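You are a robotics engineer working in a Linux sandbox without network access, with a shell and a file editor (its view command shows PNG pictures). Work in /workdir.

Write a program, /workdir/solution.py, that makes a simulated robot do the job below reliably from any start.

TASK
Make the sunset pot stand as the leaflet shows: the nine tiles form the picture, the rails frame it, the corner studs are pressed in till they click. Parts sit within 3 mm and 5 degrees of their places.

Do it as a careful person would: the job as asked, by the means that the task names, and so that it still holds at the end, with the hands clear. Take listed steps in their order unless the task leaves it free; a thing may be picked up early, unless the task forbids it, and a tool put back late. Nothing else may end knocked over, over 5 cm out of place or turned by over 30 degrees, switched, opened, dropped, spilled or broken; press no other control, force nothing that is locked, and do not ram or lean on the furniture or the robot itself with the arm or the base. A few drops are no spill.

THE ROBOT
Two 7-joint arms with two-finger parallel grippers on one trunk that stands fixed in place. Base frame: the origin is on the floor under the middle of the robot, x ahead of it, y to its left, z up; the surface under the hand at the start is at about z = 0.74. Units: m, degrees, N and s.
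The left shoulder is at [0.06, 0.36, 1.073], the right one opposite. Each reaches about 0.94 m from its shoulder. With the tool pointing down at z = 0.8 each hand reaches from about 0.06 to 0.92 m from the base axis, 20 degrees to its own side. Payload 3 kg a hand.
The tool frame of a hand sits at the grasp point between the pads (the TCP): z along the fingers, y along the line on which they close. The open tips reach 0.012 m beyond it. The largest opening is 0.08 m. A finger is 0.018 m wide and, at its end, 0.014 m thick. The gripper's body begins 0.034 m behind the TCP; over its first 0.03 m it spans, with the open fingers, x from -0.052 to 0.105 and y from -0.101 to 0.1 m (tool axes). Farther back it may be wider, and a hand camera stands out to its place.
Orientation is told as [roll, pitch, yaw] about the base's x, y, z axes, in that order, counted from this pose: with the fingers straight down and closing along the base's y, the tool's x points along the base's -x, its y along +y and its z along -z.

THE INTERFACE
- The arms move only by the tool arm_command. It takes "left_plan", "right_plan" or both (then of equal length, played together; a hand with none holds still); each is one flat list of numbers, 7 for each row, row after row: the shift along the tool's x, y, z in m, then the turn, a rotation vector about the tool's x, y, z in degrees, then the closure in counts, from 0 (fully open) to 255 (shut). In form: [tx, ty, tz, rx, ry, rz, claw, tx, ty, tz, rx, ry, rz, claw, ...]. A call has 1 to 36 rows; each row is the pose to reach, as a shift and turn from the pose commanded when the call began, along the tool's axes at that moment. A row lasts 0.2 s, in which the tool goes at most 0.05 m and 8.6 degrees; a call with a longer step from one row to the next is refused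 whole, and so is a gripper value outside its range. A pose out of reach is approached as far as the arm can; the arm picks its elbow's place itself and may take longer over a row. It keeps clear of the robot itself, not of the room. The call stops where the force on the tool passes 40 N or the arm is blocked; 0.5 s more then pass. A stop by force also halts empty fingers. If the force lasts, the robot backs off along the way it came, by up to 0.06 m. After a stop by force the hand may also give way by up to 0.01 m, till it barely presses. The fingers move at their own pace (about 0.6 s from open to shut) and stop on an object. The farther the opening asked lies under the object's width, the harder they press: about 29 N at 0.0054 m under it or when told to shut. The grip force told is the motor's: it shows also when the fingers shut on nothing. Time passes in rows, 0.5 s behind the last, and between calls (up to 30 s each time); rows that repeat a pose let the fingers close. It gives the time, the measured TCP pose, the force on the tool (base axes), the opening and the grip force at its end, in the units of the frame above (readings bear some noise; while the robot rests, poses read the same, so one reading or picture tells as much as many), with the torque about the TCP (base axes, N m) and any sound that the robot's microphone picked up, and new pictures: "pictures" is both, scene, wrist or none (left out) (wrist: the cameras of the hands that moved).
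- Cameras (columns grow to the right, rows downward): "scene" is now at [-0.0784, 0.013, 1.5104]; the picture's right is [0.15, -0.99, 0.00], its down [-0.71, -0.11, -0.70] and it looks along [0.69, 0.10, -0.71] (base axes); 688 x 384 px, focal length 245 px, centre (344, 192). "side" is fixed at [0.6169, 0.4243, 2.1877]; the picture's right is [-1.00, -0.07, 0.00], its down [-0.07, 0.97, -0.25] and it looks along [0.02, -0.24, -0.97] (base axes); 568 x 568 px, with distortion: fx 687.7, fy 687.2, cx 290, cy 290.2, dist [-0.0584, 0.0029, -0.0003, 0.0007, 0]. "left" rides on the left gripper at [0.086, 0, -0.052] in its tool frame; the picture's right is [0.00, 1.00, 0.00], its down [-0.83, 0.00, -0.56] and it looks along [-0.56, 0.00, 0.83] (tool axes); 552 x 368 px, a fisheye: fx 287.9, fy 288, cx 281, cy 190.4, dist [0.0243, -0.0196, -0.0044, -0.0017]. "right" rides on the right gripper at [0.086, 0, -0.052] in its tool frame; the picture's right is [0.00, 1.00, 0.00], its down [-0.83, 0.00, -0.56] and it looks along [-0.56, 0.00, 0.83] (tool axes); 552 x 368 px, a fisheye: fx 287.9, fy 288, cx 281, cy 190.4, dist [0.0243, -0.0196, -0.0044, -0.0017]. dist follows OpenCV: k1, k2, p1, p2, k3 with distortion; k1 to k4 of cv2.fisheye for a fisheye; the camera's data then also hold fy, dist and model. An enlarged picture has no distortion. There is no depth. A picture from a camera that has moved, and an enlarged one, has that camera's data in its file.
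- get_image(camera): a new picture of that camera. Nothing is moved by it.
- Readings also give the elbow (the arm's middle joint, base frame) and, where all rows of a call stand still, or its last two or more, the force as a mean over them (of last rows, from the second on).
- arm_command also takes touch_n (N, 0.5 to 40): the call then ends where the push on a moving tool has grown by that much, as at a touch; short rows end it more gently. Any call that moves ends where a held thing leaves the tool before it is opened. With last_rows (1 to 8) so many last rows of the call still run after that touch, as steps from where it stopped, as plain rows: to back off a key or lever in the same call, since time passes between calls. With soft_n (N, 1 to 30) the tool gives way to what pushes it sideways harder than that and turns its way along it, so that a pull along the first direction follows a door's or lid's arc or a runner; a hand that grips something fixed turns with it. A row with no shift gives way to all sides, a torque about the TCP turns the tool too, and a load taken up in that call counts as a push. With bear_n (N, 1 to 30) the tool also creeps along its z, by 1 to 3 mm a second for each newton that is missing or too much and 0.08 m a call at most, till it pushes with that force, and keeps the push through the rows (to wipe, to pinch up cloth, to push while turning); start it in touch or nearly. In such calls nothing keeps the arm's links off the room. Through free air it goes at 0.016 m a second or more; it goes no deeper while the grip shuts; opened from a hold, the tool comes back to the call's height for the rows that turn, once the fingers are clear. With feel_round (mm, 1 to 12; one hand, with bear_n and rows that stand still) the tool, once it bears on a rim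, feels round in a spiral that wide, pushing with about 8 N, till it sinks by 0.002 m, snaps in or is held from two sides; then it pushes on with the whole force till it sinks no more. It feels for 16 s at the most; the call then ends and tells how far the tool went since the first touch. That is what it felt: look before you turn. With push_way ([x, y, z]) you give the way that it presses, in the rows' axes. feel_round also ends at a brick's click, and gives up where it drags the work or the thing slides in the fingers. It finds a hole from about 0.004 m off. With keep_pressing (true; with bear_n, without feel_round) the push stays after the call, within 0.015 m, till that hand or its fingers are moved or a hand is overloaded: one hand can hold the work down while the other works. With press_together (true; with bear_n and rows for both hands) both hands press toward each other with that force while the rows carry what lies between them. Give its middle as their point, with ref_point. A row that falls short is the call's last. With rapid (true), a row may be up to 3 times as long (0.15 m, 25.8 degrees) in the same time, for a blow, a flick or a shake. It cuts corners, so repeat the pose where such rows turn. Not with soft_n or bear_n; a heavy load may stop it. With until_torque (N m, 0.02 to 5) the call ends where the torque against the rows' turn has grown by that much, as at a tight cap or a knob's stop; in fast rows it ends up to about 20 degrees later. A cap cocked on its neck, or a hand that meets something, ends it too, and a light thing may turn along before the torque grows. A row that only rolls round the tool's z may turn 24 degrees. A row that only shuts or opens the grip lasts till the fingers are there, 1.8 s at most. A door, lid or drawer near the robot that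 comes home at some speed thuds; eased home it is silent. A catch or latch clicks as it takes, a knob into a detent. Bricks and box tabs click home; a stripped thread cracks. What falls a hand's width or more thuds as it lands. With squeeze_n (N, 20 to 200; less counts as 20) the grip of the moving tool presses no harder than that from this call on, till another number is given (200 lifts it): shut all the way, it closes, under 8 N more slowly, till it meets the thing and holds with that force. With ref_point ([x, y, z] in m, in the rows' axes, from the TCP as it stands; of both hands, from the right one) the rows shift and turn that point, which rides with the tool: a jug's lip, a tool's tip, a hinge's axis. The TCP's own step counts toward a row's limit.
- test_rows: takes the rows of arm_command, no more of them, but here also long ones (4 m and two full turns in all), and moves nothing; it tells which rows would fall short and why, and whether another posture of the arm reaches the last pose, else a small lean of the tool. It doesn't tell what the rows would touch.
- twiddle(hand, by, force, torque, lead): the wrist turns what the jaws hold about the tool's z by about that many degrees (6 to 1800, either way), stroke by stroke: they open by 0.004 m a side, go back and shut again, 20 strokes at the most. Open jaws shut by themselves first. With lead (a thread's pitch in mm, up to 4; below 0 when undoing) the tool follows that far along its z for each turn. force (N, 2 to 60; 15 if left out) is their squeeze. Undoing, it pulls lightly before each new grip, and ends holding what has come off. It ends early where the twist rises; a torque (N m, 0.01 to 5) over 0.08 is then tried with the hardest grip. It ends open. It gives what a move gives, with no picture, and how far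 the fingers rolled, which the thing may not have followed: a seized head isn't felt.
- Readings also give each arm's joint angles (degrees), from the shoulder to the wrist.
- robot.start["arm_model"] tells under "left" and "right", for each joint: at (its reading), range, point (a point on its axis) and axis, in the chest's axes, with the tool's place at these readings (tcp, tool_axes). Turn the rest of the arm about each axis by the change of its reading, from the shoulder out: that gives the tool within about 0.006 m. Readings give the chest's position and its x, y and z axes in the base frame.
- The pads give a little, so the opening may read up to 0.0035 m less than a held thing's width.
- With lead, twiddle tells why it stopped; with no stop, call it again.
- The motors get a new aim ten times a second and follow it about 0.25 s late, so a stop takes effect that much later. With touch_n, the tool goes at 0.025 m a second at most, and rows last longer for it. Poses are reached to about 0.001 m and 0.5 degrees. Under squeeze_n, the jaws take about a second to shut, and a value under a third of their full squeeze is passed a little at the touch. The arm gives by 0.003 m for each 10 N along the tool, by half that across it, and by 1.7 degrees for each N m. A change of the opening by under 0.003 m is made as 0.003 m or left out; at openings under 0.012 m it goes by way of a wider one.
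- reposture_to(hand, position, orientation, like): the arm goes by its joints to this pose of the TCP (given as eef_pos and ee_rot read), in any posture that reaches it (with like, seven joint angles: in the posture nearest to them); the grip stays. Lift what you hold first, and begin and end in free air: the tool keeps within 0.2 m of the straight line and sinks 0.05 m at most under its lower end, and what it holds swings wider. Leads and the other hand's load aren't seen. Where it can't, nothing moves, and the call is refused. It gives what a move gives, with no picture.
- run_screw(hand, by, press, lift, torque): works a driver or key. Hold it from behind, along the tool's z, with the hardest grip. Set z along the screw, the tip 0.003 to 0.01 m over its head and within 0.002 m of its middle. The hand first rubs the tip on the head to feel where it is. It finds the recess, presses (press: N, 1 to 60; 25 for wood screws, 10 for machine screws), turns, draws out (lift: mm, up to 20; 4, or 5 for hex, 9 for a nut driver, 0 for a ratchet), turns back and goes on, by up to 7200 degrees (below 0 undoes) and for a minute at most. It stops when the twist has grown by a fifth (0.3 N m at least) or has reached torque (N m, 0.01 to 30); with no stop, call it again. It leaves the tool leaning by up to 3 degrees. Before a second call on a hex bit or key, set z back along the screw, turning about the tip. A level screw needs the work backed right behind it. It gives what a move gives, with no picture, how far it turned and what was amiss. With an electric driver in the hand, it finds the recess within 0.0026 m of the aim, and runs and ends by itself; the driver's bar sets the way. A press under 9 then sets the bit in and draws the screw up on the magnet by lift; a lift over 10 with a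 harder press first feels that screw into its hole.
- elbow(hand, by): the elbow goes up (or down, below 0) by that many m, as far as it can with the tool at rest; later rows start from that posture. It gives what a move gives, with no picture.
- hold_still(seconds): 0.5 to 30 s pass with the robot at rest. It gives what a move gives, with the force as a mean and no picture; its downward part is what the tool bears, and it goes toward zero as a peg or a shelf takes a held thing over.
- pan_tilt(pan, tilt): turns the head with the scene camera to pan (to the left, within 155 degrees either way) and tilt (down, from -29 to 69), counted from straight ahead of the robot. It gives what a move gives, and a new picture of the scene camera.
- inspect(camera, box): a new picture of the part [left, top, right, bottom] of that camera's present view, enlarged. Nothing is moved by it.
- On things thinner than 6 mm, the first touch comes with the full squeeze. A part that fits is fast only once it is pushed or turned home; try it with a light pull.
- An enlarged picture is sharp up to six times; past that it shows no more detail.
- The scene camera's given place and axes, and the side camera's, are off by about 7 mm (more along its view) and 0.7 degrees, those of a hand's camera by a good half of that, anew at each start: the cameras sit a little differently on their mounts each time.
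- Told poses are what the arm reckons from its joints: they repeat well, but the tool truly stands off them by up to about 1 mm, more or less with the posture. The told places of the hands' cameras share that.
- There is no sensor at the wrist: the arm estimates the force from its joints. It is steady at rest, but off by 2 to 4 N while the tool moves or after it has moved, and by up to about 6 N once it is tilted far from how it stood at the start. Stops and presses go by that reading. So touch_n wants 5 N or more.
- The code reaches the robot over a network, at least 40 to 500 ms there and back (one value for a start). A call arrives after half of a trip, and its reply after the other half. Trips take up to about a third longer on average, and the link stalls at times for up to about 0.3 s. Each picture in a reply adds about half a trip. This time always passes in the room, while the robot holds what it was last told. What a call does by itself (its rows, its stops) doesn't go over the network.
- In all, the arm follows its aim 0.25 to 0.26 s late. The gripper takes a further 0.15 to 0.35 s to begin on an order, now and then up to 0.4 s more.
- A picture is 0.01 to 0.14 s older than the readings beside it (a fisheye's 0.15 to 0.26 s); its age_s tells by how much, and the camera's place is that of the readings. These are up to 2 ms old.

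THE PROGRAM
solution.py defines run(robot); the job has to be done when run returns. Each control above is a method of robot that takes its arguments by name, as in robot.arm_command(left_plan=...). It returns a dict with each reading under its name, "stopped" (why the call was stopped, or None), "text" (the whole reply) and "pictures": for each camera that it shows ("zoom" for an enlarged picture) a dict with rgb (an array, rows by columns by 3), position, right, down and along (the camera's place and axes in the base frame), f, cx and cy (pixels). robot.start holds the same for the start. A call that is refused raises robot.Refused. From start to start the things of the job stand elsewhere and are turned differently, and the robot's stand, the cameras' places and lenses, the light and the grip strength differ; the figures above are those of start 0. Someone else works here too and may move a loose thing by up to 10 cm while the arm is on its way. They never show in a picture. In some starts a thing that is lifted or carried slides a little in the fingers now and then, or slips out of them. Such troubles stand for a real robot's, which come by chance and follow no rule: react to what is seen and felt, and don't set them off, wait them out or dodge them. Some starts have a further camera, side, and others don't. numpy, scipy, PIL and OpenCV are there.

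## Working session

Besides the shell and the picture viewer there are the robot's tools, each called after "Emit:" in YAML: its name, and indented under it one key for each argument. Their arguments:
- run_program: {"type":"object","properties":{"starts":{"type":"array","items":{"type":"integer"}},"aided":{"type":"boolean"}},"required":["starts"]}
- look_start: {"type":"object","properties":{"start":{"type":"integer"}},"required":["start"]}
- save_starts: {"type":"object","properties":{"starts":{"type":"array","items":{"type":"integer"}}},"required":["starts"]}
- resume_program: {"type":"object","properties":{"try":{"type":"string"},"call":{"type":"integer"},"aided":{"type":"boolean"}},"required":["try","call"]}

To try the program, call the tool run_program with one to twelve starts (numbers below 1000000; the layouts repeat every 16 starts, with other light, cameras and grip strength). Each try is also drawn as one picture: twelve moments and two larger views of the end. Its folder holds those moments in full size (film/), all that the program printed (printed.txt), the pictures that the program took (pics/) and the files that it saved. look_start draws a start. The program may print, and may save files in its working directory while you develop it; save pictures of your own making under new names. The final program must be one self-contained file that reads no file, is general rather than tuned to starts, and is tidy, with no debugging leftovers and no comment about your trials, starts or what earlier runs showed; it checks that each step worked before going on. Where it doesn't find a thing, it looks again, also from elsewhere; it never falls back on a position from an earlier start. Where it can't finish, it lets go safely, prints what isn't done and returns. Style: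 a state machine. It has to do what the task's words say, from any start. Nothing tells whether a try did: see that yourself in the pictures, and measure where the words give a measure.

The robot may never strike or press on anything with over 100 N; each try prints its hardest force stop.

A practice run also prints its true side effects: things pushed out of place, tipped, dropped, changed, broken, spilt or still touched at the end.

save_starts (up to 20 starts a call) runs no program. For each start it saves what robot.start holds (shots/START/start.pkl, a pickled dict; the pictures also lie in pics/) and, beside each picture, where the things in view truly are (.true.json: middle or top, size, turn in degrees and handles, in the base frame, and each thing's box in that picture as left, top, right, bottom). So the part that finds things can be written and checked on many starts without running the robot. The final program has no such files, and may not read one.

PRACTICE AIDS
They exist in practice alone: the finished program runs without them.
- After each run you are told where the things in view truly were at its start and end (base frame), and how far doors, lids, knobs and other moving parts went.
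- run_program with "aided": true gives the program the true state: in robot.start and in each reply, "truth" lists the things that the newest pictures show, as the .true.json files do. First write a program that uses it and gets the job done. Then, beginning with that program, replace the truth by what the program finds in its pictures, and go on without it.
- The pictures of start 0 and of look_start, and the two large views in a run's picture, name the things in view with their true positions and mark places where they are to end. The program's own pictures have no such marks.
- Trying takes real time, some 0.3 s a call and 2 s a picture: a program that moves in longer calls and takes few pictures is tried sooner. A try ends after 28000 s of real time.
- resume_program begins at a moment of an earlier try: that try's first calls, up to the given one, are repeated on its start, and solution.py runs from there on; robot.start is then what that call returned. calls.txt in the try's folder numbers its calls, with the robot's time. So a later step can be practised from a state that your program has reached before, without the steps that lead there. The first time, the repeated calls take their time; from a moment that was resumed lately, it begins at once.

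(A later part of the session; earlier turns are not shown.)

```bash
cd /workdir && cat src/80_job.py
```

```text
# --------------------------------------------------------------------------
# The job, as a state machine: each state does one step and returns the next
# --------------------------------------------------------------------------

class Job:
    MOST_STEPS = 90   # that may pass without a further part built in

    def __init__(self, robot):
        self.link = Link(robot)
        self.head = Head(self.link)
        self.arms = [Arm(self.link, "left", 1), Arm(self.link, "right", -1)]
        self.bench = self.planner = self.errand = None
        self.home = None      # where the base stood at the start
        self.unsighted = []   # poses at which a hand camera could not make out a part
        self.searches = 0

    def run(self):
        state, steps, most_built = self.prepare, 0, 0
        while state:
            DEBUG_STATE(self, state)
            try:
                state = state()
            except Trouble as trouble:
                print(f"In the step {state.__name__}: {trouble}.")
                state = self.recover
            steps += 1
            if self.bench and len(self.bench.built) > most_built:
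                steps, most_built = 0, len(self.bench.built)
            if state and steps > self.MOST_STEPS:
                state = self.give_up

    # ---- helpers

    @property
    def site(self):
        """Where the base stands while it is built on: at the board's near edge, within reach all round."""
        across = to_local(self.bench.board, self.home[:3, 3])[1]
        return self.bench.board @ level(BASE_HALF + 0.002 - BOARD_HALF[0], across, BASE_HEIGHT)

    def route(self, arm, target):
        if not self.bench:
            return arm.route(target)
        return arm.route(target, max(self.bench.skyline(), self.bench.board_z + STUD_HEIGHT) + 0.013,
                         [self.bench.leaflet.wall])

    def park(self, but=None):
        for arm in self.arms:
            if arm is not but and apart(arm.pose, arm.rest)[0] > 0.01:
                arm.move(*self.route(arm, arm.rest))
                if arm.swivel > 0.06:
                    arm.raise_elbow()

    def travel(self, arm, target):
        self.park(but=arm if arm.load or arm.swivel < 0.1 else None)
        arm.move(*self.route(arm, target))

    def nearest_arm(self, pose):
        return min(self.arms, key=lambda arm: norm(pose[:3, 3] - arm.shoulder))

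    def table_views(self, board):
        fields = (block(0.24, 0.2, -BOARD_THICK, 0).at(board @ level(0, y, 0)) for y in (0.38, 0.05, -0.28))
        return [self.head.look(field.corners()) for field in fields]

    def hover(self, point, turn, height):
        """Bring the nearer hand, open, over the point or as near to that as it reaches."""
        arm = self.nearest_arm(level(*point))
        tool = level(*point, turn * arm.side) @ tool_pose((0.05 - 0.65 * height, 0, height))
        while arm.strain(tool) > 0.5 and tool[0, 3] > 0.45:
            tool = shifted(tool, (-0.02, 0, 0))
        arm.opening = WIDEST_GAP
        self.travel(arm, tool)
        return arm

    def look_at_base(self, arm, around):
        """Look at the stand round this pose, and measure the base."""
        view = arm.look(block(0.105, 0.105, 0, 0.025).at(around).corners())
        if arm.load:
            view.blockers += [box.grown(0.001) for box in arm.load.at(arm.pose).boxes]
        if not self.bench.follow_base(view):
            raise Trouble("the base is not where it was")
        return view

    def look_at_load(self, arm):
        """Measure how the part sits in the fingers."""
        load, play = arm.load, np.diag([0.0015, 0.0003, 0.0015, 0.4, 2.0, 0.4])
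        view = arm.look(load.at(arm.pose).surroundings(0.012)).within(arm.pose)
        fit = best_fit(view, load.kind.shape, load.pose, (play / 3, play, play * (4, 1, 3, 1, 5, 1)))
        if not fit.passes(0.45):
            raise Trouble(f"the {load.kind.name} is not to be made out in the fingers")
        load.pose = fit.pose

    def confirm(self, places):
        """Look at these places from other sides. A part that no view shows in its place counts as loose."""
        bench = self.bench
        for place in (place for place in places if place.kind is not STUDS):
            seat = bench.base @ place.pose
            for turn in (-20, -110):
                view = self.look_at_base(self.hover(seat[:3, 3], turn, 0.1), seat)
                if not bench.follow_built(view, [place]):
                    break
            else:
                del bench.built[place]
                bench.take_stock([view], [place.kind])

    def let_go(self, arm):
        part, arm.load = arm.load.at(arm.pose), None
        self.bench.loose.append(part)
        arm.set_gap(part.kind.width + 0.007)
        return part

    # ---- states: getting to know the bench

    def prepare(self):
        self.park()
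        self.head.mount = np.eye(4)
        for pan in (4, -10, 18):
            rough = spot_empty_base(self.head.aim(pan, 42))
            if rough is not None:
                self.home = fit_bare_base(self.head.look(base_corners(rough, 0.035)), rough)
                return self.calibrate
        raise Trouble("the base is not to be seen")

    def calibrate(self):
        sightings = []
        for arm in self.arms:
            sightings.append(calibrate_hand(arm, sightings[0] if sightings else self.home))
            self.park()
        if apart(*sightings)[0] > 0.005:
            raise Trouble("the base has moved")
        self.home = between(*sightings, 0.5)
        DEBUG("home", sightings[0][:3, 3] * 1000, sightings[1][:3, 3] * 1000)
        calibrate_head(self.head, self.home)
        return self.read_leaflet

    def read_leaflet(self):
        whole = View(self.head.whole, self.head.mount)
        rough = spot_board(whole, self.home)
        views = self.table_views(rough)
        board = fit_shape(views, BOARD, rough, freedom(0.006, 0.5), BASE.at(self.home))
        DEBUG("board", rough[:3, 3] * 1000, board.pose[:3, 3] * 1000, yaw_of(board.pose), board.share)
        leaflet = Leaflet.read(self.head.look(to_world(board.pose, [(0.22, 0.28, -0.03), (0.3, -0.33, 0.2)])))
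        if not leaflet or board.share < 0.4:
            raise Trouble("the leaflet or the board is not to be seen")
        self.bench = Bench(spot_table(whole, board.pose), board.pose, leaflet, self.home)
        self.planner = Planner(self.bench, self.arms)
        self.bench.take_stock(views, KINDS)
        return self.search if self.bench.missing() else self.choose

    def look_at_stand(self):
        """With the hands out of the way, measure the base. Returns the places at which the part is not to be seen."""
        bench = self.bench
        self.park()
        view = self.head.look(base_corners(bench.base, 0.03))
        if not bench.follow_base(view):
            rough = spot_rim(self.head.look(base_corners(bench.base, 0.16)), bench.board)
            view = self.head.look(base_corners(rough, 0.03))
            if not bench.follow_base(view, rough):
                raise Trouble("the base is not to be seen")
        return bench.follow_built(view, bench.built)

    def survey(self):
        """Look at everything anew with the head camera."""
        bench, unseen = self.bench, self.look_at_stand()
        kinds = [kind for kind in KINDS if any(place.kind is kind for place in bench.open_places())]
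        bench.take_stock(self.table_views(bench.board), kinds)
        on_top = [box for part in bench.loose for box in part.boxes]
        self.confirm(place for place in unseen if separation(bench.built[place].at(bench.base).boxes, on_top) > 0.02)
        return self.search if bench.missing() else self.choose

    def search(self):
        """Look for missing parts with the hand cameras, from another side each time."""
        bench = self.bench
        turn = (0, -70, 40, -130)[self.searches % 4]
        self.searches += 1
        for y, x in product((0.05, -0.15, -0.35, 0.25, 0.45), (-0.11, 0.11)):
            field = bench.board @ level(x, y, 0)
            arm = self.hover(field[:3, 3], turn, 0.2)
            bench.take_stock([arm.look(block(0.14, 0.17, 0, 0).at(field).corners())], bench.missing())
            if not bench.missing():
                break
        return self.choose

    # ---- states: deciding what comes next

    def choose(self):
        bench, planner = self.bench, self.planner
        bench.sort_out()
        self.errand, places = None, bench.open_places()
        if not places:
            return self.inspect
        places = [place for place in places if place.rank == places[0].rank]
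        at_site = apart(bench.base, self.site)[0] < 0.015 or (bench.built and bench.base[0, 3] < self.site[0, 3] + 0.015)
        site = bench.base if at_site else self.site
        margins = (0.002, 0.002) if at_site else (0.012, 0.02)
        swept = [block(*np.add(BASE_HALF, margins), -0.03, 0.03).at(between(bench.base, site, share)) for share in (0.5, 1)]
        in_the_way = [part for part in bench.loose if separation(part.boxes, swept) < 0]
        if not at_site and not in_the_way:
            return self.fetch_base

        def options():
            for part in sorted(in_the_way, key=lambda part: -part.middle[2]):
                yield from (planner.direct(place, [part]) for place in places if at_site and place.takes(part))
                yield planner.removal(part, swept)
            if at_site:
                yield from (planner.direct(place, bench.loose) for place in places)
                yield from (planner.relay(place) for place in places)
            wanted = in_the_way or [part for part in bench.loose if any(place.takes(part) for place in places)]
            for part in wanted:
                ring = block(0.11, 0.11, -0.03, 0.03).at(level(*part.middle))
                crowd = [other for other in bench.loose if other is not part and separation(other.boxes, [ring]) < 0]
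                for other in sorted(crowd, key=lambda other: separation(other.boxes, part.boxes)):
                    yield planner.removal(other, swept + [ring])

        self.errand = next(filter(None, options()), None)
        if not self.errand:
            raise Trouble(f"no way is open to fit {places[0]}")
        return self.sight

    # ---- states: moving the base

    def fetch_base(self):
        """Draw the base by its near rim to where the hands reach all of it from above."""
        bench, arm, opening = self.bench, self.nearest_arm(self.bench.base), 0.013
        straddle = tool_pose((-GROOVE_MIDDLE - (FINGER_THICK + opening) / 2, 0, TIP - 0.003), -90 * arm.side)
        grip = tool_pose((-(BASE_HALF + RIM_INNER) / 2, 0, TIP - 0.003), -90 * arm.side)
        arm.opening = opening
        self.travel(arm, raised(bench.base @ straddle, 0.09))
        self.look_at_base(arm, bench.base)
        arm.move(raised(bench.base @ straddle, 0.01), pace=0.5)
        if arm.move(bench.base @ straddle, pace=0.05, touch=6) or not arm.grip(BASE_HALF - RIM_INNER):
            raise Trouble("the fingers did not get hold of the base's rim")
        blocked = arm.move(self.site @ grip, pace=0.11, touch=10)
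        bench.base = slide(bench.base @ grip, arm.pose) @ bench.base
        arm.set_gap(opening)
        arm.move(raised(arm.pose, 0.09))
        self.look_at_base(arm, bench.base)
        if blocked:
            raise Trouble("something is in the base's way")
        return self.choose

    def return_base(self):
        """Push the finished stand to where the base stood at the start; a long push stops short of that."""
        bench, arm = self.bench, self.nearest_arm(self.bench.base)
        pusher = tool_pose((-BASE_HALF - PAD_HALF, 0, TIP + 0.004 - BASE_HEIGHT))
        arm.opening = 0.07
        self.travel(arm, raised(bench.base @ pusher, 0.1))
        self.look_at_base(arm, bench.base)
        way = to_local(bench.base, self.home[:3, 3])[0]
        DEBUG("way", to_local(bench.base, self.home[:3, 3]) * 1000, yaw_of(bench.base) - yaw_of(self.home))
        if way < 0.001:
            return self.finish
        start = bench.base @ shifted(pusher, (-0.005, 0, 0))
        end = self.home @ shifted(pusher, (-0.012 * (way > 0.02), 0, 0))
        arm.move(raised(start, 0.035), pace=0.5)
        if arm.move(start, end, pace=0.11 if way > 0.02 else 0.05, touch=12):
            raise Trouble("something is in the stand's way")
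        bench.base = end @ inverse(pusher)
        arm.move(shifted(arm.pose, (-0.005, 0, 0)), shifted(arm.pose, (-0.005, 0, 0.04)), pace=0.2)
        return self.return_base

    # ---- states: moving a part

    def sight(self):
        """Hold the hand over the part and measure it from close by."""
        errand, bench = self.errand, self.bench
        arm, part, expected = errand.arm, errand.part, errand.part.pose
        arm.opening = WIDEST_GAP
        self.travel(arm, raised(errand.tool, 0.065))
        if not bench.follow_part(arm.look(part.surroundings(0.016)), part):
            if not any(apart(pose, part.pose)[0] < 0.003 for pose in self.unsighted):
                self.unsighted.append(part.pose)
                bench.loose.remove(part)
                raise Trouble(f"the {part.kind.name} is not where it was seen")
        if np.greater(apart(part.pose, expected), (0.005, 5)).any() or part in bench.placed_tiles():
            return self.choose
        return {"carry": self.pick, "drag": self.drag, "press": self.press_home}[errand.manner]

    def touch_top(self):
        """Lay the fingertips on the part. Returns how much higher than expected its top is."""
        arm, tool = self.errand.arm, self.errand.tool
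        arm.set_gap(self.errand.opening)
        arm.move(raised(tool, 0.008), pace=0.3)
        if not arm.move(raised(tool, -0.012), pace=0.03, touch=6):
            raise Trouble(f"the fingertips did not meet the {self.errand.part.kind.name}")
        return arm.pose[2, 3] - tool[2, 3]

    def drag(self):
        """Slide the part under the fingertips."""
        errand, arm = self.errand, self.errand.arm
        self.touch_top()
        start, end = arm.pose, slide(errand.part.pose, errand.goal) @ arm.pose
        count = int(max(np.divide(apart(start, end), (0.003, 2)))) + 4
        arm.press(6, *(between(start, end, min(k / count, 1)) for k in range(1, count + 3)))
        arm.withdraw()
        errand.part.pose = errand.goal
        return self.check_part

    def pick(self):
        errand = self.errand
        arm, part, tool = errand.arm, errand.part, errand.tool
        arm.opening = errand.opening
        arm.move(raised(tool, 0.025), pace=0.4)
        self.bench.loose.remove(part)
        if arm.move(tool, pace=0.08, touch=7) and apart(arm.pose, tool)[0] > 0.002:
            raise Trouble(f"the fingers met something beside the {part.kind.name}")
        arm.settle(tool, (0.0015, 0.0015, 0.0005 if errand.grasp.depth < 0.005 else 0.001))
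        if not arm.grip(part.kind.width):
            raise Trouble(f"the fingers missed the {part.kind.name}")
        arm.load = replace(part, pose=inverse(errand.grasp.tool))
        arm.move(raised(tool, 0.008), raised(tool, 0.03), pace=0.25)
        self.look_at_load(arm)
        if errand.grasp.depth - (arm.load.pose - inverse(errand.grasp.tool))[2, 3] < 0.0025:
            print(f"The {part.kind.name} has slid toward the fingertips, and is put back.")
            errand.goal, errand.place = part.pose, None
        return self.fit_in if errand.place else self.set_down

    def set_down(self):
        errand, arm = self.errand, self.errand.arm
        self.travel(arm, raised(errand.goal @ inverse(arm.load.pose), 0.03))
        self.look_at_load(arm)
        tool = errand.goal @ inverse(arm.load.pose)
        arm.move(raised(tool, 0.02), pace=0.3)
        arm.move(tool, pace=0.06, touch=7)
        errand.part = self.let_go(arm)
        arm.move(raised(arm.pose, 0.03), pace=0.25)
        return self.check_part

    def fit_in(self):
        """Bring the part to its place from just outside, so that it cannot land on a neighbour."""
        errand, bench = self.errand, self.bench
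        arm, place, kind = errand.arm, errand.place, errand.part.kind
        seat = place.seat(inverse(bench.base) @ errand.goal)

        def tool(out, up):
            return bench.base @ shifted(seat, place.outward * out + (0, 0, up)) @ inverse(arm.load.pose)

        def feel_along(*steps):
            if arm.move(*(tool(*step) for step in steps), pace=0.04, touch=7):
                raise Trouble(f"{place} met something on its way in")

        self.travel(arm, tool(0 if kind is TILES else -0.025, 0.04))
        self.look_at_base(arm, bench.base @ seat)
        out = bench.room_outside(place)
        arm.move(tool(out, 0.03), tool(out, 0.017 if kind is TILES else 0.023), pace=0.3)
        self.look_at_load(arm)
        drop = self.planner.drop(tool(0, 0), kind, bench.solids(), slack=0.002)
        if drop is None or arm.posture(tool(0, 0))[0] > arm.FULL_STRETCH:
            raise Trouble(f"the {kind.name} sits badly in the fingers")
        if kind is TILES:
            feel_along((out, 0.014), (out, drop + 0.002), (0, drop + 0.0008))
            arm.settle(tool(0, drop + 0.0005), (0.0006, 0.0006, 0.0008))
        elif kind is RAILS:
            feel_along((out, 0.019), (out, 0.0065), (-0.0004, 0.0065), (0, 0.0058))
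            arm.settle(tool(0, 0.0058), (0.0008, 0.0005, 0.0012))
            arm.move(tool(0, drop), pace=0.02)
        else:
            feel_along((out, 0.019), (out, 0.011), (-0.0002, 0.007), (-0.0002, 0.0058))
            arm.settle(tool(-0.0002, 0.0058), (0.0005, 0.0005, 0.0012))
            arm.move(tool(-0.0002, 0.001), pace=0.02, touch=6)
            if arm.pose[2, 3] > tool(0, 0.0032)[2, 3]:
                arm.press(10, feel_round=2)
        DEBUG("off", (arm.pose[:3, 3] - tool(0, drop)[:3, 3]) * 1000, turn_of(arm.pose @ inverse(tool(0, drop))), arm.reading("force"), drop)
        part = self.let_go(arm)
        arm.withdraw()
        part.pose = bench.base @ seat
        if kind is TILES:
            bench.build_in(place, part)
            return self.check_stand
        self.errand = self.planner.pressing(part, place)
        return self.press_home if self.errand else self.choose

    def press_home(self):
        """Press a rail down into the groove, or a stud till it clicks, and feel how high it stands."""
        errand, bench = self.errand, self.bench
        arm, place, part = errand.arm, errand.place, errand.part
        part.pose = bench.base @ place.seat(inverse(bench.base) @ part.pose)
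        arm.opening = errand.opening
        self.travel(arm, raised(errand.tool, 0.025))
        proud, clicked = self.touch_top(), self.link.clicked
        DEBUG("proud", proud * 1000, norm(lean_of(errand.tool)))
        if proud > (0.0032 if part.kind is STUDS else 0.0013):
            clicked |= arm.press(10, feel_round=3)
        if part.kind is STUDS:
            clicked = clicked or arm.press(30) or arm.press(30, *[arm.pose] * 10)
        proud = arm.pose[2, 3] - errand.tool[2, 3]
        DEBUG("proud", proud * 1000)
        arm.withdraw()
        if not clicked and abs(proud) > (0.0007 if part.kind is STUDS else 0.0013):
            raise Trouble(f"{place} stands {1000 * proud:.1f} mm higher than it should")
        bench.build_in(place, part)
        return self.check_stand

    # ---- states: checking

    def check_part(self):
        """See where a part that was dragged or set down has come to lie."""
        arm, part = self.errand.arm, self.errand.part
        arm.opening = WIDEST_GAP
        arm.move(raised(arm.pose, 0.035), pace=0.3)
        if self.errand.place:
            self.look_at_base(arm, part.pose)
        if not self.bench.follow_part(arm.look(part.surroundings(0.02)), part):
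            raise Trouble(f"the {part.kind.name} is not where it was put")
        return self.choose

    def check_stand(self):
        """See that the part lies in its place."""
        arm, place, bench = self.errand.arm, self.errand.place, self.bench
        arm.opening = WIDEST_GAP
        arm.move(raised(arm.pose, bench.base[2, 3] + 0.1 - arm.pose[2, 3]), pace=0.6)
        view = self.look_at_base(arm, bench.base @ place.pose)
        self.confirm(bench.follow_built(view, [place]))
        return self.survey if bench.missing() else self.choose

    def inspect(self):
        """Check the whole stand before it is pushed out of easy reach."""
        self.confirm(self.look_at_stand())
        self.bench.sort_out()
        return self.choose if self.bench.open_places() else self.return_base

    def finish(self):
        self.look_at_stand()
        DEBUG("FINAL", (self.bench.base[:3, 3] - self.home[:3, 3]) * 1000, yaw_of(self.bench.base) - yaw_of(self.home))
        worst = max(apart(place.pose, part.pose)[0] for place, part in self.bench.built.items())
        print(f"The pot stand is built; its parts are seen within {1000 * worst:.1f} mm of their places.")
        return None

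    # ---- states: when something goes wrong

    def recover(self):
        """Get the hands free and clear, setting down what they hold."""
        if not self.bench:
            return self.prepare
        failed, self.errand = self.errand, None
        if failed:
            self.planner.failures.append((failed.manner, failed.tool))
        for arm in self.arms:
            if arm.load:
                arm.move(raised(arm.pose, 0.02), pace=0.2)
                self.errand = self.planner.unloading(arm)
                if self.errand:
                    return self.set_down
            self.free_hand(arm)
        return self.survey

    def free_hand(self, arm):
        """Lower what the hand holds onto whatever is under it, and take the hand up."""
        if arm.load:
            arm.move(raised(arm.pose, self.bench.board_z - BOARD_THICK - arm.pose[2, 3]), pace=0.06, touch=6)
            self.let_go(arm)
        if arm.pose[2, 3] < TABLE_Z + 0.08:
            arm.set_gap(min(arm.gap + 0.006, WIDEST_GAP))
            arm.withdraw()

    def give_up(self):
        for arm in self.arms:
            with suppress(Trouble):
                self.free_hand(arm)
        with suppress(Trouble):
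            self.park()
        left = self.bench.open_places() if self.bench else PLACES
        print("Not done:", ", ".join(map(str, left)) or "pushing the stand back to where the base stood")
        return None


def run(robot):
    Job(robot).run()
```

```bash
cd /workdir && cat build.py devtail.py dev.py ed.py bad.py lg.sh; ls runs
```

```text
"""build.py [final] [resume RUN CALL] [stop EXPR] [exp FILE]"""
import sys,glob,re,pickle,zlib,base64
a=sys.argv[1:]
s=''.join(open(f).read() for f in sorted(glob.glob('/workdir/src/[0-9]*.py')))
if 'final' in a: s=''.join(l for l in s.splitlines(True) if not l.lstrip().startswith('DEBUG'))
else:
    R=None
    if 'resume' in a:
        i=a.index('resume');n=int(a[i+2]);st=pickle.load(open(glob.glob(f'/workdir/runs/{a[i+1]}')[0]+'/rec.pkl','rb'))['states'][n];print(st['state'])
        R=base64.b64encode(zlib.compress(pickle.dumps((n,st)))).decode()
    s+=open('/workdir/devtail.py').read()+f"RESUME={R!r}\nSTOP={a[a.index('stop')+1] if 'stop' in a else None!r}\n"
    if 'exp' in a: s+=open(a[a.index('exp')+1]).read()
compile(s,'solution.py','exec');open('/workdir/solution.py','w').write(s);print(s.count('\n'),'lines')

# ======================= DEV HARNESS (not in the final program)
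import pickle, time as _time, base64, zlib, traceback, os
np.set_printoptions(precision=2,suppress=True,linewidth=200)
class _D: out=None; log=[]; fits=[]; t0=_time.time(); n0=0; npic=0; state=''; dump=True; ids={}
def DEBUG(*a):
    print('   ',*[round(float(x),4) if isinstance(x,(float,np.floating)) else x for x in a],file=_D.out,flush=True)
def DEBUG_FIT(view,shape,prior,fit):
    import sys;F=sys._getframe(2);tag=F.f_code.co_name.replace('follow_','')
    if tag=='built': tag='check '+str(F.f_locals['place'])
    if not tag.startswith('check') or not fit.passes(.6) or apart(fit.pose,prior)[0]>.0016 or apart(fit.pose,prior)[1]>1.5: DEBUG(tag,f'#{len(_D.fits)}','d',(fit.pose[:3,3]-prior[:3,3])*1e3,'r',turn_of(fit.pose@inverse(prior)),f's {fit.share:.2f} w {fit.weakest:.2f} m {fit.merit:.2f} n {fit.count}')
    _D.fits.append(dict(tag=tag,call=_D.ids.get(id(view.rgb),len(_D.log)-1),pose=view.pose,f=view.f,centre=view.centre,shape=[k for k,v in dict(BASE=BASE,TILE=TILE,RAIL=RAIL,STUD=STUD).items() if v is shape][0],prior=prior,fit=fit.pose,share=fit.share,blockers=[(b.pose,b.half) for b in view.blockers]))
_K=[TILES,RAILS,STUDS]
def _freeze(j):
    b=j.bench;P=lambda p:(_K.index(p.kind),p.pose,p.face)
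    return dict(mounts=[j.head.mount]+[a.camera.mount for a in j.arms],home=j.home,table=(b.table.pose,b.table.half),board=b.board,base=b.base,wall=(b.leaflet.wall.pose,b.leaflet.wall.half),
      pic=np.uint8(np.vstack([np.hstack(b.leaflet.faces[3*r:3*r+3]) for r in range(3)])),loose=[P(p) for p in b.loose],built={PLACES.index(k):P(p) for k,p in b.built.items()})
def _bench(s):
    P=lambda t:Part(_K[t[0]],t[1],t[2])
    b=Bench(Box(*s['table']),s['board'],Leaflet(Box(*s['wall']),np.float32(s['pic'])),s['base']);b.loose=[P(t) for t in s['loose']];b.built={PLACES[k]:P(t) for k,t in s['built'].items()}
    return b
def DEBUG_STATE(j,state):
    n=state.__name__;e=j.errand;x=''
    if n=='sight': x=f"{e.manner} {e.arm.name} {e.part.kind.name} {e.part.face} at {e.part.middle*1000} tilt {tilt_of(e.part.pose):.0f} lean {norm(lean_of(e.part.pose@e.grasp.tool)):.0f} depth {e.grasp.depth} open {e.opening:.3f} cost {e.cost:.1f} -> {e.place or e.goal[:3,3]*1000}"
    print(f"[{len(_D.log)+_D.n0}] t={j.link.readings['time']:.0f} real={_time.time()-_D.t0:.0f} {n} {x}",file=_D.out,flush=True)
    if j.bench and _D.dump:
        _D.states[len(_D.log)+_D.n0]=dict(_freeze(j),state=n) if n=='choose' or len(_D.log)+_D.n0 not in _D.states else _D.states[len(_D.log)+_D.n0]
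    if STOP and eval(STOP): raise KeyboardInterrupt
class _Rec:
    def __init__(s,r): s.r=r;s.start=r.start;s.Refused=r.Refused
    def __getattr__(s,name):
        def f(**kw):
            try: r=getattr(s.r,name)(**kw)
            except s.Refused as e: _D.log.append((name,kw,str(e)));raise
            _D.log.append((name,kw,dict(r,pictures={k:{a:b for a,b in p.items() if a!='rgb'} for k,p in r.get('pictures',{}).items()})))
            for p in r.get('pictures',{}).values(): _D.ids[id(p['rgb'])]=len(_D.log)-1
            if r.get('stopped') or r.get('heard'): DEBUG('!',len(_D.log)+_D.n0,str(r.get('stopped'))[:90],r.get('heard'))
            return r
        return f
def run(robot):
    _D.out=open('out.txt','w');_D.states={};_D.log=[];_D.fits=[];_D.t0=_time.time()
    import builtins,sys
    globals()['print']=lambda *a,**k:(builtins.print(*a,**k),None if 'file' in k else builtins.print('>>>',*a,file=_D.out))
    try:
        j=Job(_Rec(robot))
        if RESUME:
            _D.n0,s=pickle.loads(zlib.decompress(base64.b64decode(RESUME)))
            j.head.mount,j.arms[0].camera.mount,j.arms[1].camera.mount=s['mounts'];j.home=s['home'];j.bench=_bench(s);j.planner=Planner(j.bench,j.arms);j.prepare=j.choose
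            for a in j.arms:a.opening=a.gap
        if 'EXPERIMENT' in globals(): EXPERIMENT(j)
        else: j.run()
    except KeyboardInterrupt: pass
    except Exception: traceback.print_exc(file=_D.out);raise
    finally:
        pickle.dump(dict(start={k:v for k,v in robot.start.items() if k!='pictures'},log=_D.log,fits=_D.fits,states=_D.states,resume=RESUME),open('rec.pkl','wb'));_D.out.close()
import glob as _g
exec(open('/workdir/head.py').read())
for _f in sorted(_g.glob('/workdir/src/[1-9]*.py')): exec(compile(open(_f).read(),_f,'exec'))
from mont import mont
from truth import truth
def draw(v,items,k=1,im=None):
    if im is None: im=cv2.resize(v.rgb[...,::-1],None,fx=k,fy=k,interpolation=cv2.INTER_CUBIC)
    for it in items:
        sh,pose=it[:2];col=it[2] if len(it)>2 else (255,0,255)
        P,hid=sh.outline(pose,v);P=P[~hid]
        for u in v.project(P):
            if abs(u).max()<5000: cv2.circle(im,tuple(((u+.5)*k*8-4).astype(int)),6,col,-1,cv2.LINE_AA,3)
    return im
def crop(v,items,P,r,size=200):
    u=v.project(np.array(P));h=r*v.f/to_local(v.pose,P)[2];k=size/2/h
    M=np.array([[k,0,size/2-k*u[0]],[0,k,size/2-k*u[1]]]);im=cv2.warpAffine(v.rgb[...,::-1],M,(size,size),flags=cv2.INTER_CUBIC)
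    for it in items:
        sh,pose=it[:2];col=it[2] if len(it)>2 else (255,0,255)
        Q,hid=sh.outline(pose,v);Q=Q[~hid]
        for w in v.project(Q)@M[:,:2].T+M[:,2]:
            if abs(w).max()<5000: cv2.circle(im,tuple((w*8).astype(int)),5,col,-1,cv2.LINE_AA,3)
    return im
RESUME=STOP=None
exec(open('/workdir/devtail.py').read())
import sys as _s;_D.out=_s.stdout
np.set_printoptions(precision=3,suppress=True,linewidth=180)
class Run:
    def __init__(s,pat):
        s.D=sorted(glob.glob(f'/workdir/runs/{pat}'))[-1];s.__dict__.update(pickle.load(open(s.D+'/rec.pkl','rb')))
        F=sorted(f for f in glob.glob(s.D+'/pics/*.png') if not f.split('/')[-1].startswith('000'));F.sort(key=lambda f:int(f.split('/')[-1].split('_')[0]))
        idx=[k for k,l in enumerate(s.log) if isinstance(l[2],dict) and l[2]['pictures']]
        s.file=dict(zip(idx,F[-len(idx):] if len(F)>=len(idx) else F));s.npics=(len(idx),len(F))
    def pic(s,k): return dict(list(s.log[k][2]['pictures'].values())[0],rgb=cv2.imread(s.file[k])[...,::-1].copy())
    def view(s,n):
        f=s.fits[n];v=View(s.pic(f['call']));v.pose=f['pose'];v.blockers=[Box(*b) for b in f['blockers']];return v
    def show(s,ns,size=300,cols=5,over=True,k=1.5):
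        ims=[]
        for n in ns:
            f=s.fits[n];sh=globals()[f['shape']];v=s.view(n)
            ims.append(cv2.resize(draw(v,[(sh,f['fit'])]*over),(size,size),interpolation=cv2.INTER_AREA) if sh in(BASE,RAIL) or not k else crop(v,[(sh,f['fit'])]*over,f['fit'][:3,3],k*norm(sh.corners[0]),size))
        mont(ims,cols,'/workdir/v/m.png',labels=[f"{n} {s.fits[n]['tag']}" for n in ns])
    def calls(s,a,b,h=None):
        for k in range(a,b):
            n,kw,r=s.log[k];hh=h or ('right' if 'right_plan' in kw else 'left')
            if isinstance(r,str):print(k,n,r);continue
            print(k,n[:7],len(kw.get(hh+'_plan',[]))//7,{a:b for a,b in kw.items() if 'plan' not in a and a!='box'},*[r.get(hh+x) for x in('_eef_pos','_force','_finger_gap','_grasp_force')],str(r['stopped'] or '')[:110],r.get('sound',''))
import glob
def sub(n,*pairs):
    p=glob.glob(f'/workdir/src/{n}*.py')[0] if isinstance(n,int) else n;s=open(p).read()
    for a,b in zip(pairs[::2],pairs[1::2]):
        assert s.count(a)==1,(s.count(a),a[:70]);s=s.replace(a,b)
    open(p,'w').write(s)
def span(n,start,end,new):
    p=glob.glob(f'/workdir/src/{n}*.py')[0];s=open(p).read();assert s.count(start)==1,(s.count(start),start)
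    a=s.index(start);b=s.index(end,a+1) if end else len(s);open(p,'w').write(s[:a]+new+s[b:])
"""bad.py RUN... : show fits just before troubles"""
from dev import *
import sys,re
ims=[];lb=[]
for s in sys.argv[1:]:
    r=Run(s);L=open(r.D+'/out.txt').read().splitlines();last=None;seen=0
    for i,l in enumerate(L):
        if l.startswith('>>> In') and ('not' in l):
            m=re.search(r'#(\d+)',L[i-1])
            if m and l!=last:
                n=int(m.group(1));f=r.fits[n];print(s,L[i-1].strip()[:120]);last=l
                ims.append(cv2.resize(draw(r.view(n),[(globals()[f['shape']],f['fit'])]),(320,320),interpolation=cv2.INTER_AREA));lb.append(f"{s[9:]} #{n} {f['tag']}")
mont(ims[:15],5,'v/m.png',labels=lb[:15])
#!/bin/bash
# brief log: errands, troubles
grep -E '\] t=.* (sight|search|survey|fetch_base|return_base|finish|inspect)|>>>|Trace|Error' runs/$1/out.txt | sed -E 's/ real=[0-9]+//; s/ None at/ at/; s/ open [0-9.]+//; s/ +/ /g; s/\.[0-9]+( |\])/\1/g; s/sight //; s/ depth 0//' | cut -c1-140
002_start0
003_start12
005_start11
006_start0
006_start1
006_start2
006_start35
007_start20
007_start21
007_start22
007_start23
007_start24
007_start25
007_start26
007_start27
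007_start28
007_start29
007_start30
007_start31
008_start2
009_start29
010_start29
011_start0
011_start2
011_start20
011_start23
012_start0
012_start20
012_start23
012_start33
```

```bash
cd /workdir && for s in 0 23 33; do echo == $s; ./lg.sh 012_start$s | head -90; done; python3 bad.py 012_start0 012_start23 012_start33
```

```text
== 0
[32] t=45 search 
[43] t=93 carry left stud at [641 18 762] tilt 0 lean 0 cost 0 -> [ 640 -166 762]
[59] t=122 carry right rail at [ 582 -104 757] tilt 0 lean 0 cost 0 -> [ 593 -210 757]
>>> In the step pick: the rail is not to be made out in the fingers.
>>> In the step set_down: the rail is not to be made out in the fingers.
>>> In the step set_down: the rail is not to be made out in the fingers.
>>> In the step set_down: the rail is not to be made out in the fingers.
>>> In the step set_down: the rail is not to be made out in the fingers.
>>> In the step set_down: the rail is not to be made out in the fingers.
>>> In the step set_down: the rail is not to be made out in the fingers.
>>> In the step set_down: the rail is not to be made out in the fingers.
== 23
[32] t=48 carry left tile 7 at [693 253 754] tilt 0 lean 0 cost 0 -> [688 269 754]
[47] t=91 carry left tile 5 at [629 145 754] tilt 0 lean 0 cost 0 -> [670 388 754]
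[62] t=118 fetch_base 
[73] t=139 carry left tile 4 at [884 354 754] tilt 0 lean 12 cost 0 -> the middle tile
>>> In the step pick: the tile left the fingers.
[81] t=155 survey 
[86] t=159 carry left tile 4 at [879 351 754] tilt 0 lean 12 cost 1 -> the middle tile
[104] t=203 carry left tile 1 at [603 357 754] tilt 0 lean 0 cost 0 -> the far tile
[123] t=234 carry left tile 5 at [671 389 754] tilt 0 lean 0 cost 0 -> the right tile
[140] t=261 carry left tile 7 at [688 270 754] tilt 0 lean 0 cost 0 -> the near tile
[157] t=287 carry left tile 3 at [816 517 750] tilt 12 lean 12 cost 0 -> the left tile
[175] t=319 carry left tile 2 at [819 437 754] tilt 0 lean 0 cost 2 -> the far right tile
[192] t=348 carry left tile 8 at [749 352 754] tilt 0 lean 0 cost 2 -> the near right tile
[208] t=374 carry left tile 6 at [610 518 750] tilt 13 lean 13 cost 2 -> the near left tile
[227] t=410 drag left tile 0 at [938 437 750] tilt 10 lean 32 cost 3 -> [868 437 754]
[237] t=436 carry left tile 0 at [870 437 755] tilt 2 lean 12 cost 2 -> the far left tile
[256] t=465 carry right rail at [ 666 -267 757] tilt 0 lean 0 cost 1 -> the near rail
>>> In the step pick: the rail is not to be made out in the fingers.
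[274] t=499 carry right rail at [ 656 -264 756] tilt 1 lean 1 cost 1 -> the near rail
[305] t=554 carry right rail at [ 793 -216 757] tilt 0 lean 0 cost 1 -> the right rail
[330] t=602 carry right rail at [793 -60 757] tilt 0 lean 0 cost 2 -> [700 -97 757]
>>> In the step check_part: the rail is not where it was put.
[345] t=629 survey 
[350] t=633 carry left rail at [699 -97 757] tilt 0 lean 0 cost 1 -> the left rail
[376] t=693 carry right rail at [ 793 -164 757] tilt 0 lean 0 cost 3 -> [722 -77 757]
[392] t=722 carry left rail at [723 -76 757] tilt 0 lean 0 cost 3 -> the far rail
[416] t=768 carry left stud at [682 -54 762] tilt 0 lean 0 cost 0 -> the far left stud
[440] t=810 carry right stud at [ 723 -318 752] tilt 0 lean 0 cost 0 -> the near left stud
>>> In the step pick: the stud is not to be made out in the fingers.
[459] t=847 carry right stud at [ 680 -281 763] tilt 0 lean 0 cost 0 -> the near left stud
>>> In the step fit_in: the stud is not to be made out in the fingers.
[479] t=880 carry right stud at [547 -64 752] tilt 0 lean 0 cost 0 -> the near left stud
>>> In the step sight: the stud is not where it was seen.
[481] t=882 survey 
[486] t=886 carry right stud at [547 -64 752] tilt 0 lean 0 cost 0 -> the near left stud
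>>> In the step pick: the stud is not to be made out in the fingers.
>>> In the step set_down: the stud is not to be made out in the fingers.
== 33
[33] t=45 carry left stud at [600 57 761 ] tilt 0 lean 0 cost 0 -> [ 596 -169 761 ]
[48] t=85 carry left rail at [610 168 756] tilt 0 lean 0 cost 0 -> [596 431 756]
[64] t=109 fetch_base 
[76] t=135 carry left tile 4 at [643 562 750] tilt 13 lean 13 cost 0 -> the middle tile
[95] t=166 carry left tile 1 at [780 579 748] tilt 9 lean 9 cost 0 -> the far tile
[111] t=189 carry left tile 5 at [667 471 753] tilt 0 lean 0 cost 0 -> the right tile
[128] t=216 carry left tile 7 at [627 306 753] tilt 0 lean 0 cost 0 -> the near tile
[144] t=238 carry left tile 3 at [785 429 753] tilt 0 lean 0 cost 1 -> the left tile
[161] t=262 carry left tile 2 at [842 312 753] tilt 0 lean 0 cost 2 -> the far right tile
[178] t=285 carry left tile 0 at [880 518 753] tilt 0 lean 12 cost 3 -> the far left tile
[180] t=289 carry left tile 0 at [875 520 754] tilt 0 lean 12 cost 3 -> the far left tile
[200] t=313 carry left tile 6 at [696 391 753] tilt 0 lean 0 cost 2 -> the near left tile
[218] t=342 carry left tile 8 at [909 396 753] tilt 0 lean 24 cost 3 -> [670 318 753]
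[234] t=384 carry left tile 8 at [671 318 754] tilt 0 lean 0 cost 2 -> the near right tile
[250] t=407 carry left rail at [597 431 757] tilt 2 lean 2 cost 1 -> the left rail
[273] t=445 carry right rail at [ 793 -168 756] tilt 0 lean 0 cost 1 -> the near rail
>>> In the step press_home: the near rail stands -1 mm higher than it should.
[295] t=485 survey 
[302] t=495 press left rail at [596 150 767] tilt 0 lean 0 cost -0 -> the near rail
[311] t=519 carry right rail at [ 793 -116 756] tilt 0 lean 0 cost 1 -> the right rail
>>> In the step fit_in: the base is not where it was.
[332] t=550 carry right rail at [793 -64 756] tilt 0 lean 0 cost 1 -> the right rail
[356] t=589 carry left rail at [657 -28 756] tilt 0 lean 0 cost 1 -> the far rail
[381] t=632 carry left stud at [598 -1 761 ] tilt 0 lean 0 cost 0 -> the far left stud
[405] t=672 carry left stud at [ 593 -169 761 ] tilt 0 lean 0 cost 0 -> the near left stud
[430] t=712 carry right stud at [ 749 -207 761 ] tilt 0 lean 0 cost 0 -> the near right stud
[457] t=760 carry left stud at [ 550 -100 750 ] tilt 72 lean 36 cost 4 -> [681 15 761 ]
[461] t=773 carry right stud at [ 552 -102 750 ] tilt 71 lean 35 cost 3 -> [660 -5 761 ]
[464] t=783 carry left stud at [555 -99 751] tilt 73 lean 37 cost 4 -> [681 15 761 ]
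[481] t=814 carry left stud at [681 14 762] tilt 0 lean 0 cost 0 -> the far right stud
[504] t=848 inspect 
[508] t=858 drag left tile 4 at [685 148 767] tilt 0 lean 0 cost 0 -> the middle tile
>>> In the step check_part: the base is not where it was.
[517] t=874 survey 
[522] t=878 carry left tile 4 at [680 148 767] tilt 0 lean 0 cost 0 -> the middle tile
>>> In the step pick: the fingers met something beside the tile.
[528] t=901 survey 
[533] t=905 search 
[535] t=920 carry left tile 2 at [733 97 775] tilt 9 lean 9 cost 0 -> [727 297 753]
[537] t=932 drag left tile 4 at [681 149 771] tilt 8 lean 20 cost 2 -> the middle tile
[539] t=936 drag left tile 4 at [687 148 768] tilt 1 lean 0 cost 1 -> the middle tile
[541] t=941 drag left tile 1 at [742 147 768] tilt 0 lean 0 cost 0 -> the far tile
[543] t=943 drag left tile 3 at [684 201 768] tilt 0 lean 0 cost 0 -> the left tile
[545] t=946 carry left rail at [600 148 763] tilt 2 lean 2 cost 2 -> [595 347 756]
>>> In the step pick: the fingers met something beside the rail.
[551] t=956 survey 
[556] t=960 carry left tile 2 at [726 93 782] tilt 3 lean 3 cost 0 -> [727 297 753]
>>> In the step sight: the tile is not where it was seen.
[558] t=982 survey 
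[563] t=986 carry left tile 2 at [727 93 781] tilt 3 lean 3 cost 0 -> [727 317 753]
[565] t=1004 carry left tile 2 at [731 95 776] tilt 3 lean 12 cost 0 -> [727 297 753]
[567] t=1011 drag right tile 7 at [631 148 776] tilt 4 lean 20 cost 0 -> the near tile
>>> In the step sight: the tile is not where it was seen.
[572] t=1023 survey 
[578] t=1029 carry left tile 2 at [727 93 781] tilt 3 lean 3 cost 0 -> [727 317 753]
>>> In the step pick: the fingers missed the tile.
012_start0 look_at_load #5 d [-0.14 -0.01  0.2 ] r [-0.    0.12  0.24] s 0.89 w 0.00 m 0.72 n 73
012_start0 look_at_load #6 d [-0.14 -0.02  0.2 ] r [0.   0.08 0.22] s 0.86 w 0.12 m 0.67 n 73
012_start23 look_at_load #69 d [ 0.65  0.01 -0.44] r [ 0.02  0.02 -0.07] s 0.80 w 0.25 m 0.65 n 90
012_start23 part #87 d [ 0.38  0.09 -0.38] r [ 0.59 -0.43  0.01] s 0.83 w 0.29 m 0.53 n 112
012_start23 look_at_load #123 d [-0.52  0.04  0.95] r [-0.02  0.46 -0.04] s 0.80 w 0.22 m 0.55 n 61
012_start23 look_at_load #129 d [ 0.42  0.02 -0.43] r [-0.05 -0.07  0.05] s 0.79 w 0.22 m 0.53 n 61
012_start23 part #132 d [ 0.88 -1.28  1.69] r [1.63 0.12 4.03] s 0.36 w 0.24 m 0.28 n 94
012_start23 look_at_load #149 d [17.19  0.29  0.29] r [-0.46 -8.52  0.48] s 0.41 w 0.15 m 0.22 n 75
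012_start23 look_at_load #150 d [-0.35  0.08 -0.32] r [0.   0.87 0.05] s 0.31 w 0.22 m 0.19 n 61
012_start33 base #95 d [-1.   -1.13 -0.47] r [ 0.    0.   -0.89] s 0.76 w 0.39 m 0.56 n 132
012_start33 base #159 d [-0.21  1.04  0.07] r [0.   0.   0.21] s 0.55 w 0.00 m 0.37 n 62
012_start33 part #197 d [ 0.21  5.08 -0.64] r [-0.73  0.26 -1.07] s 0.35 w 0.24 m 0.27 n 110
```

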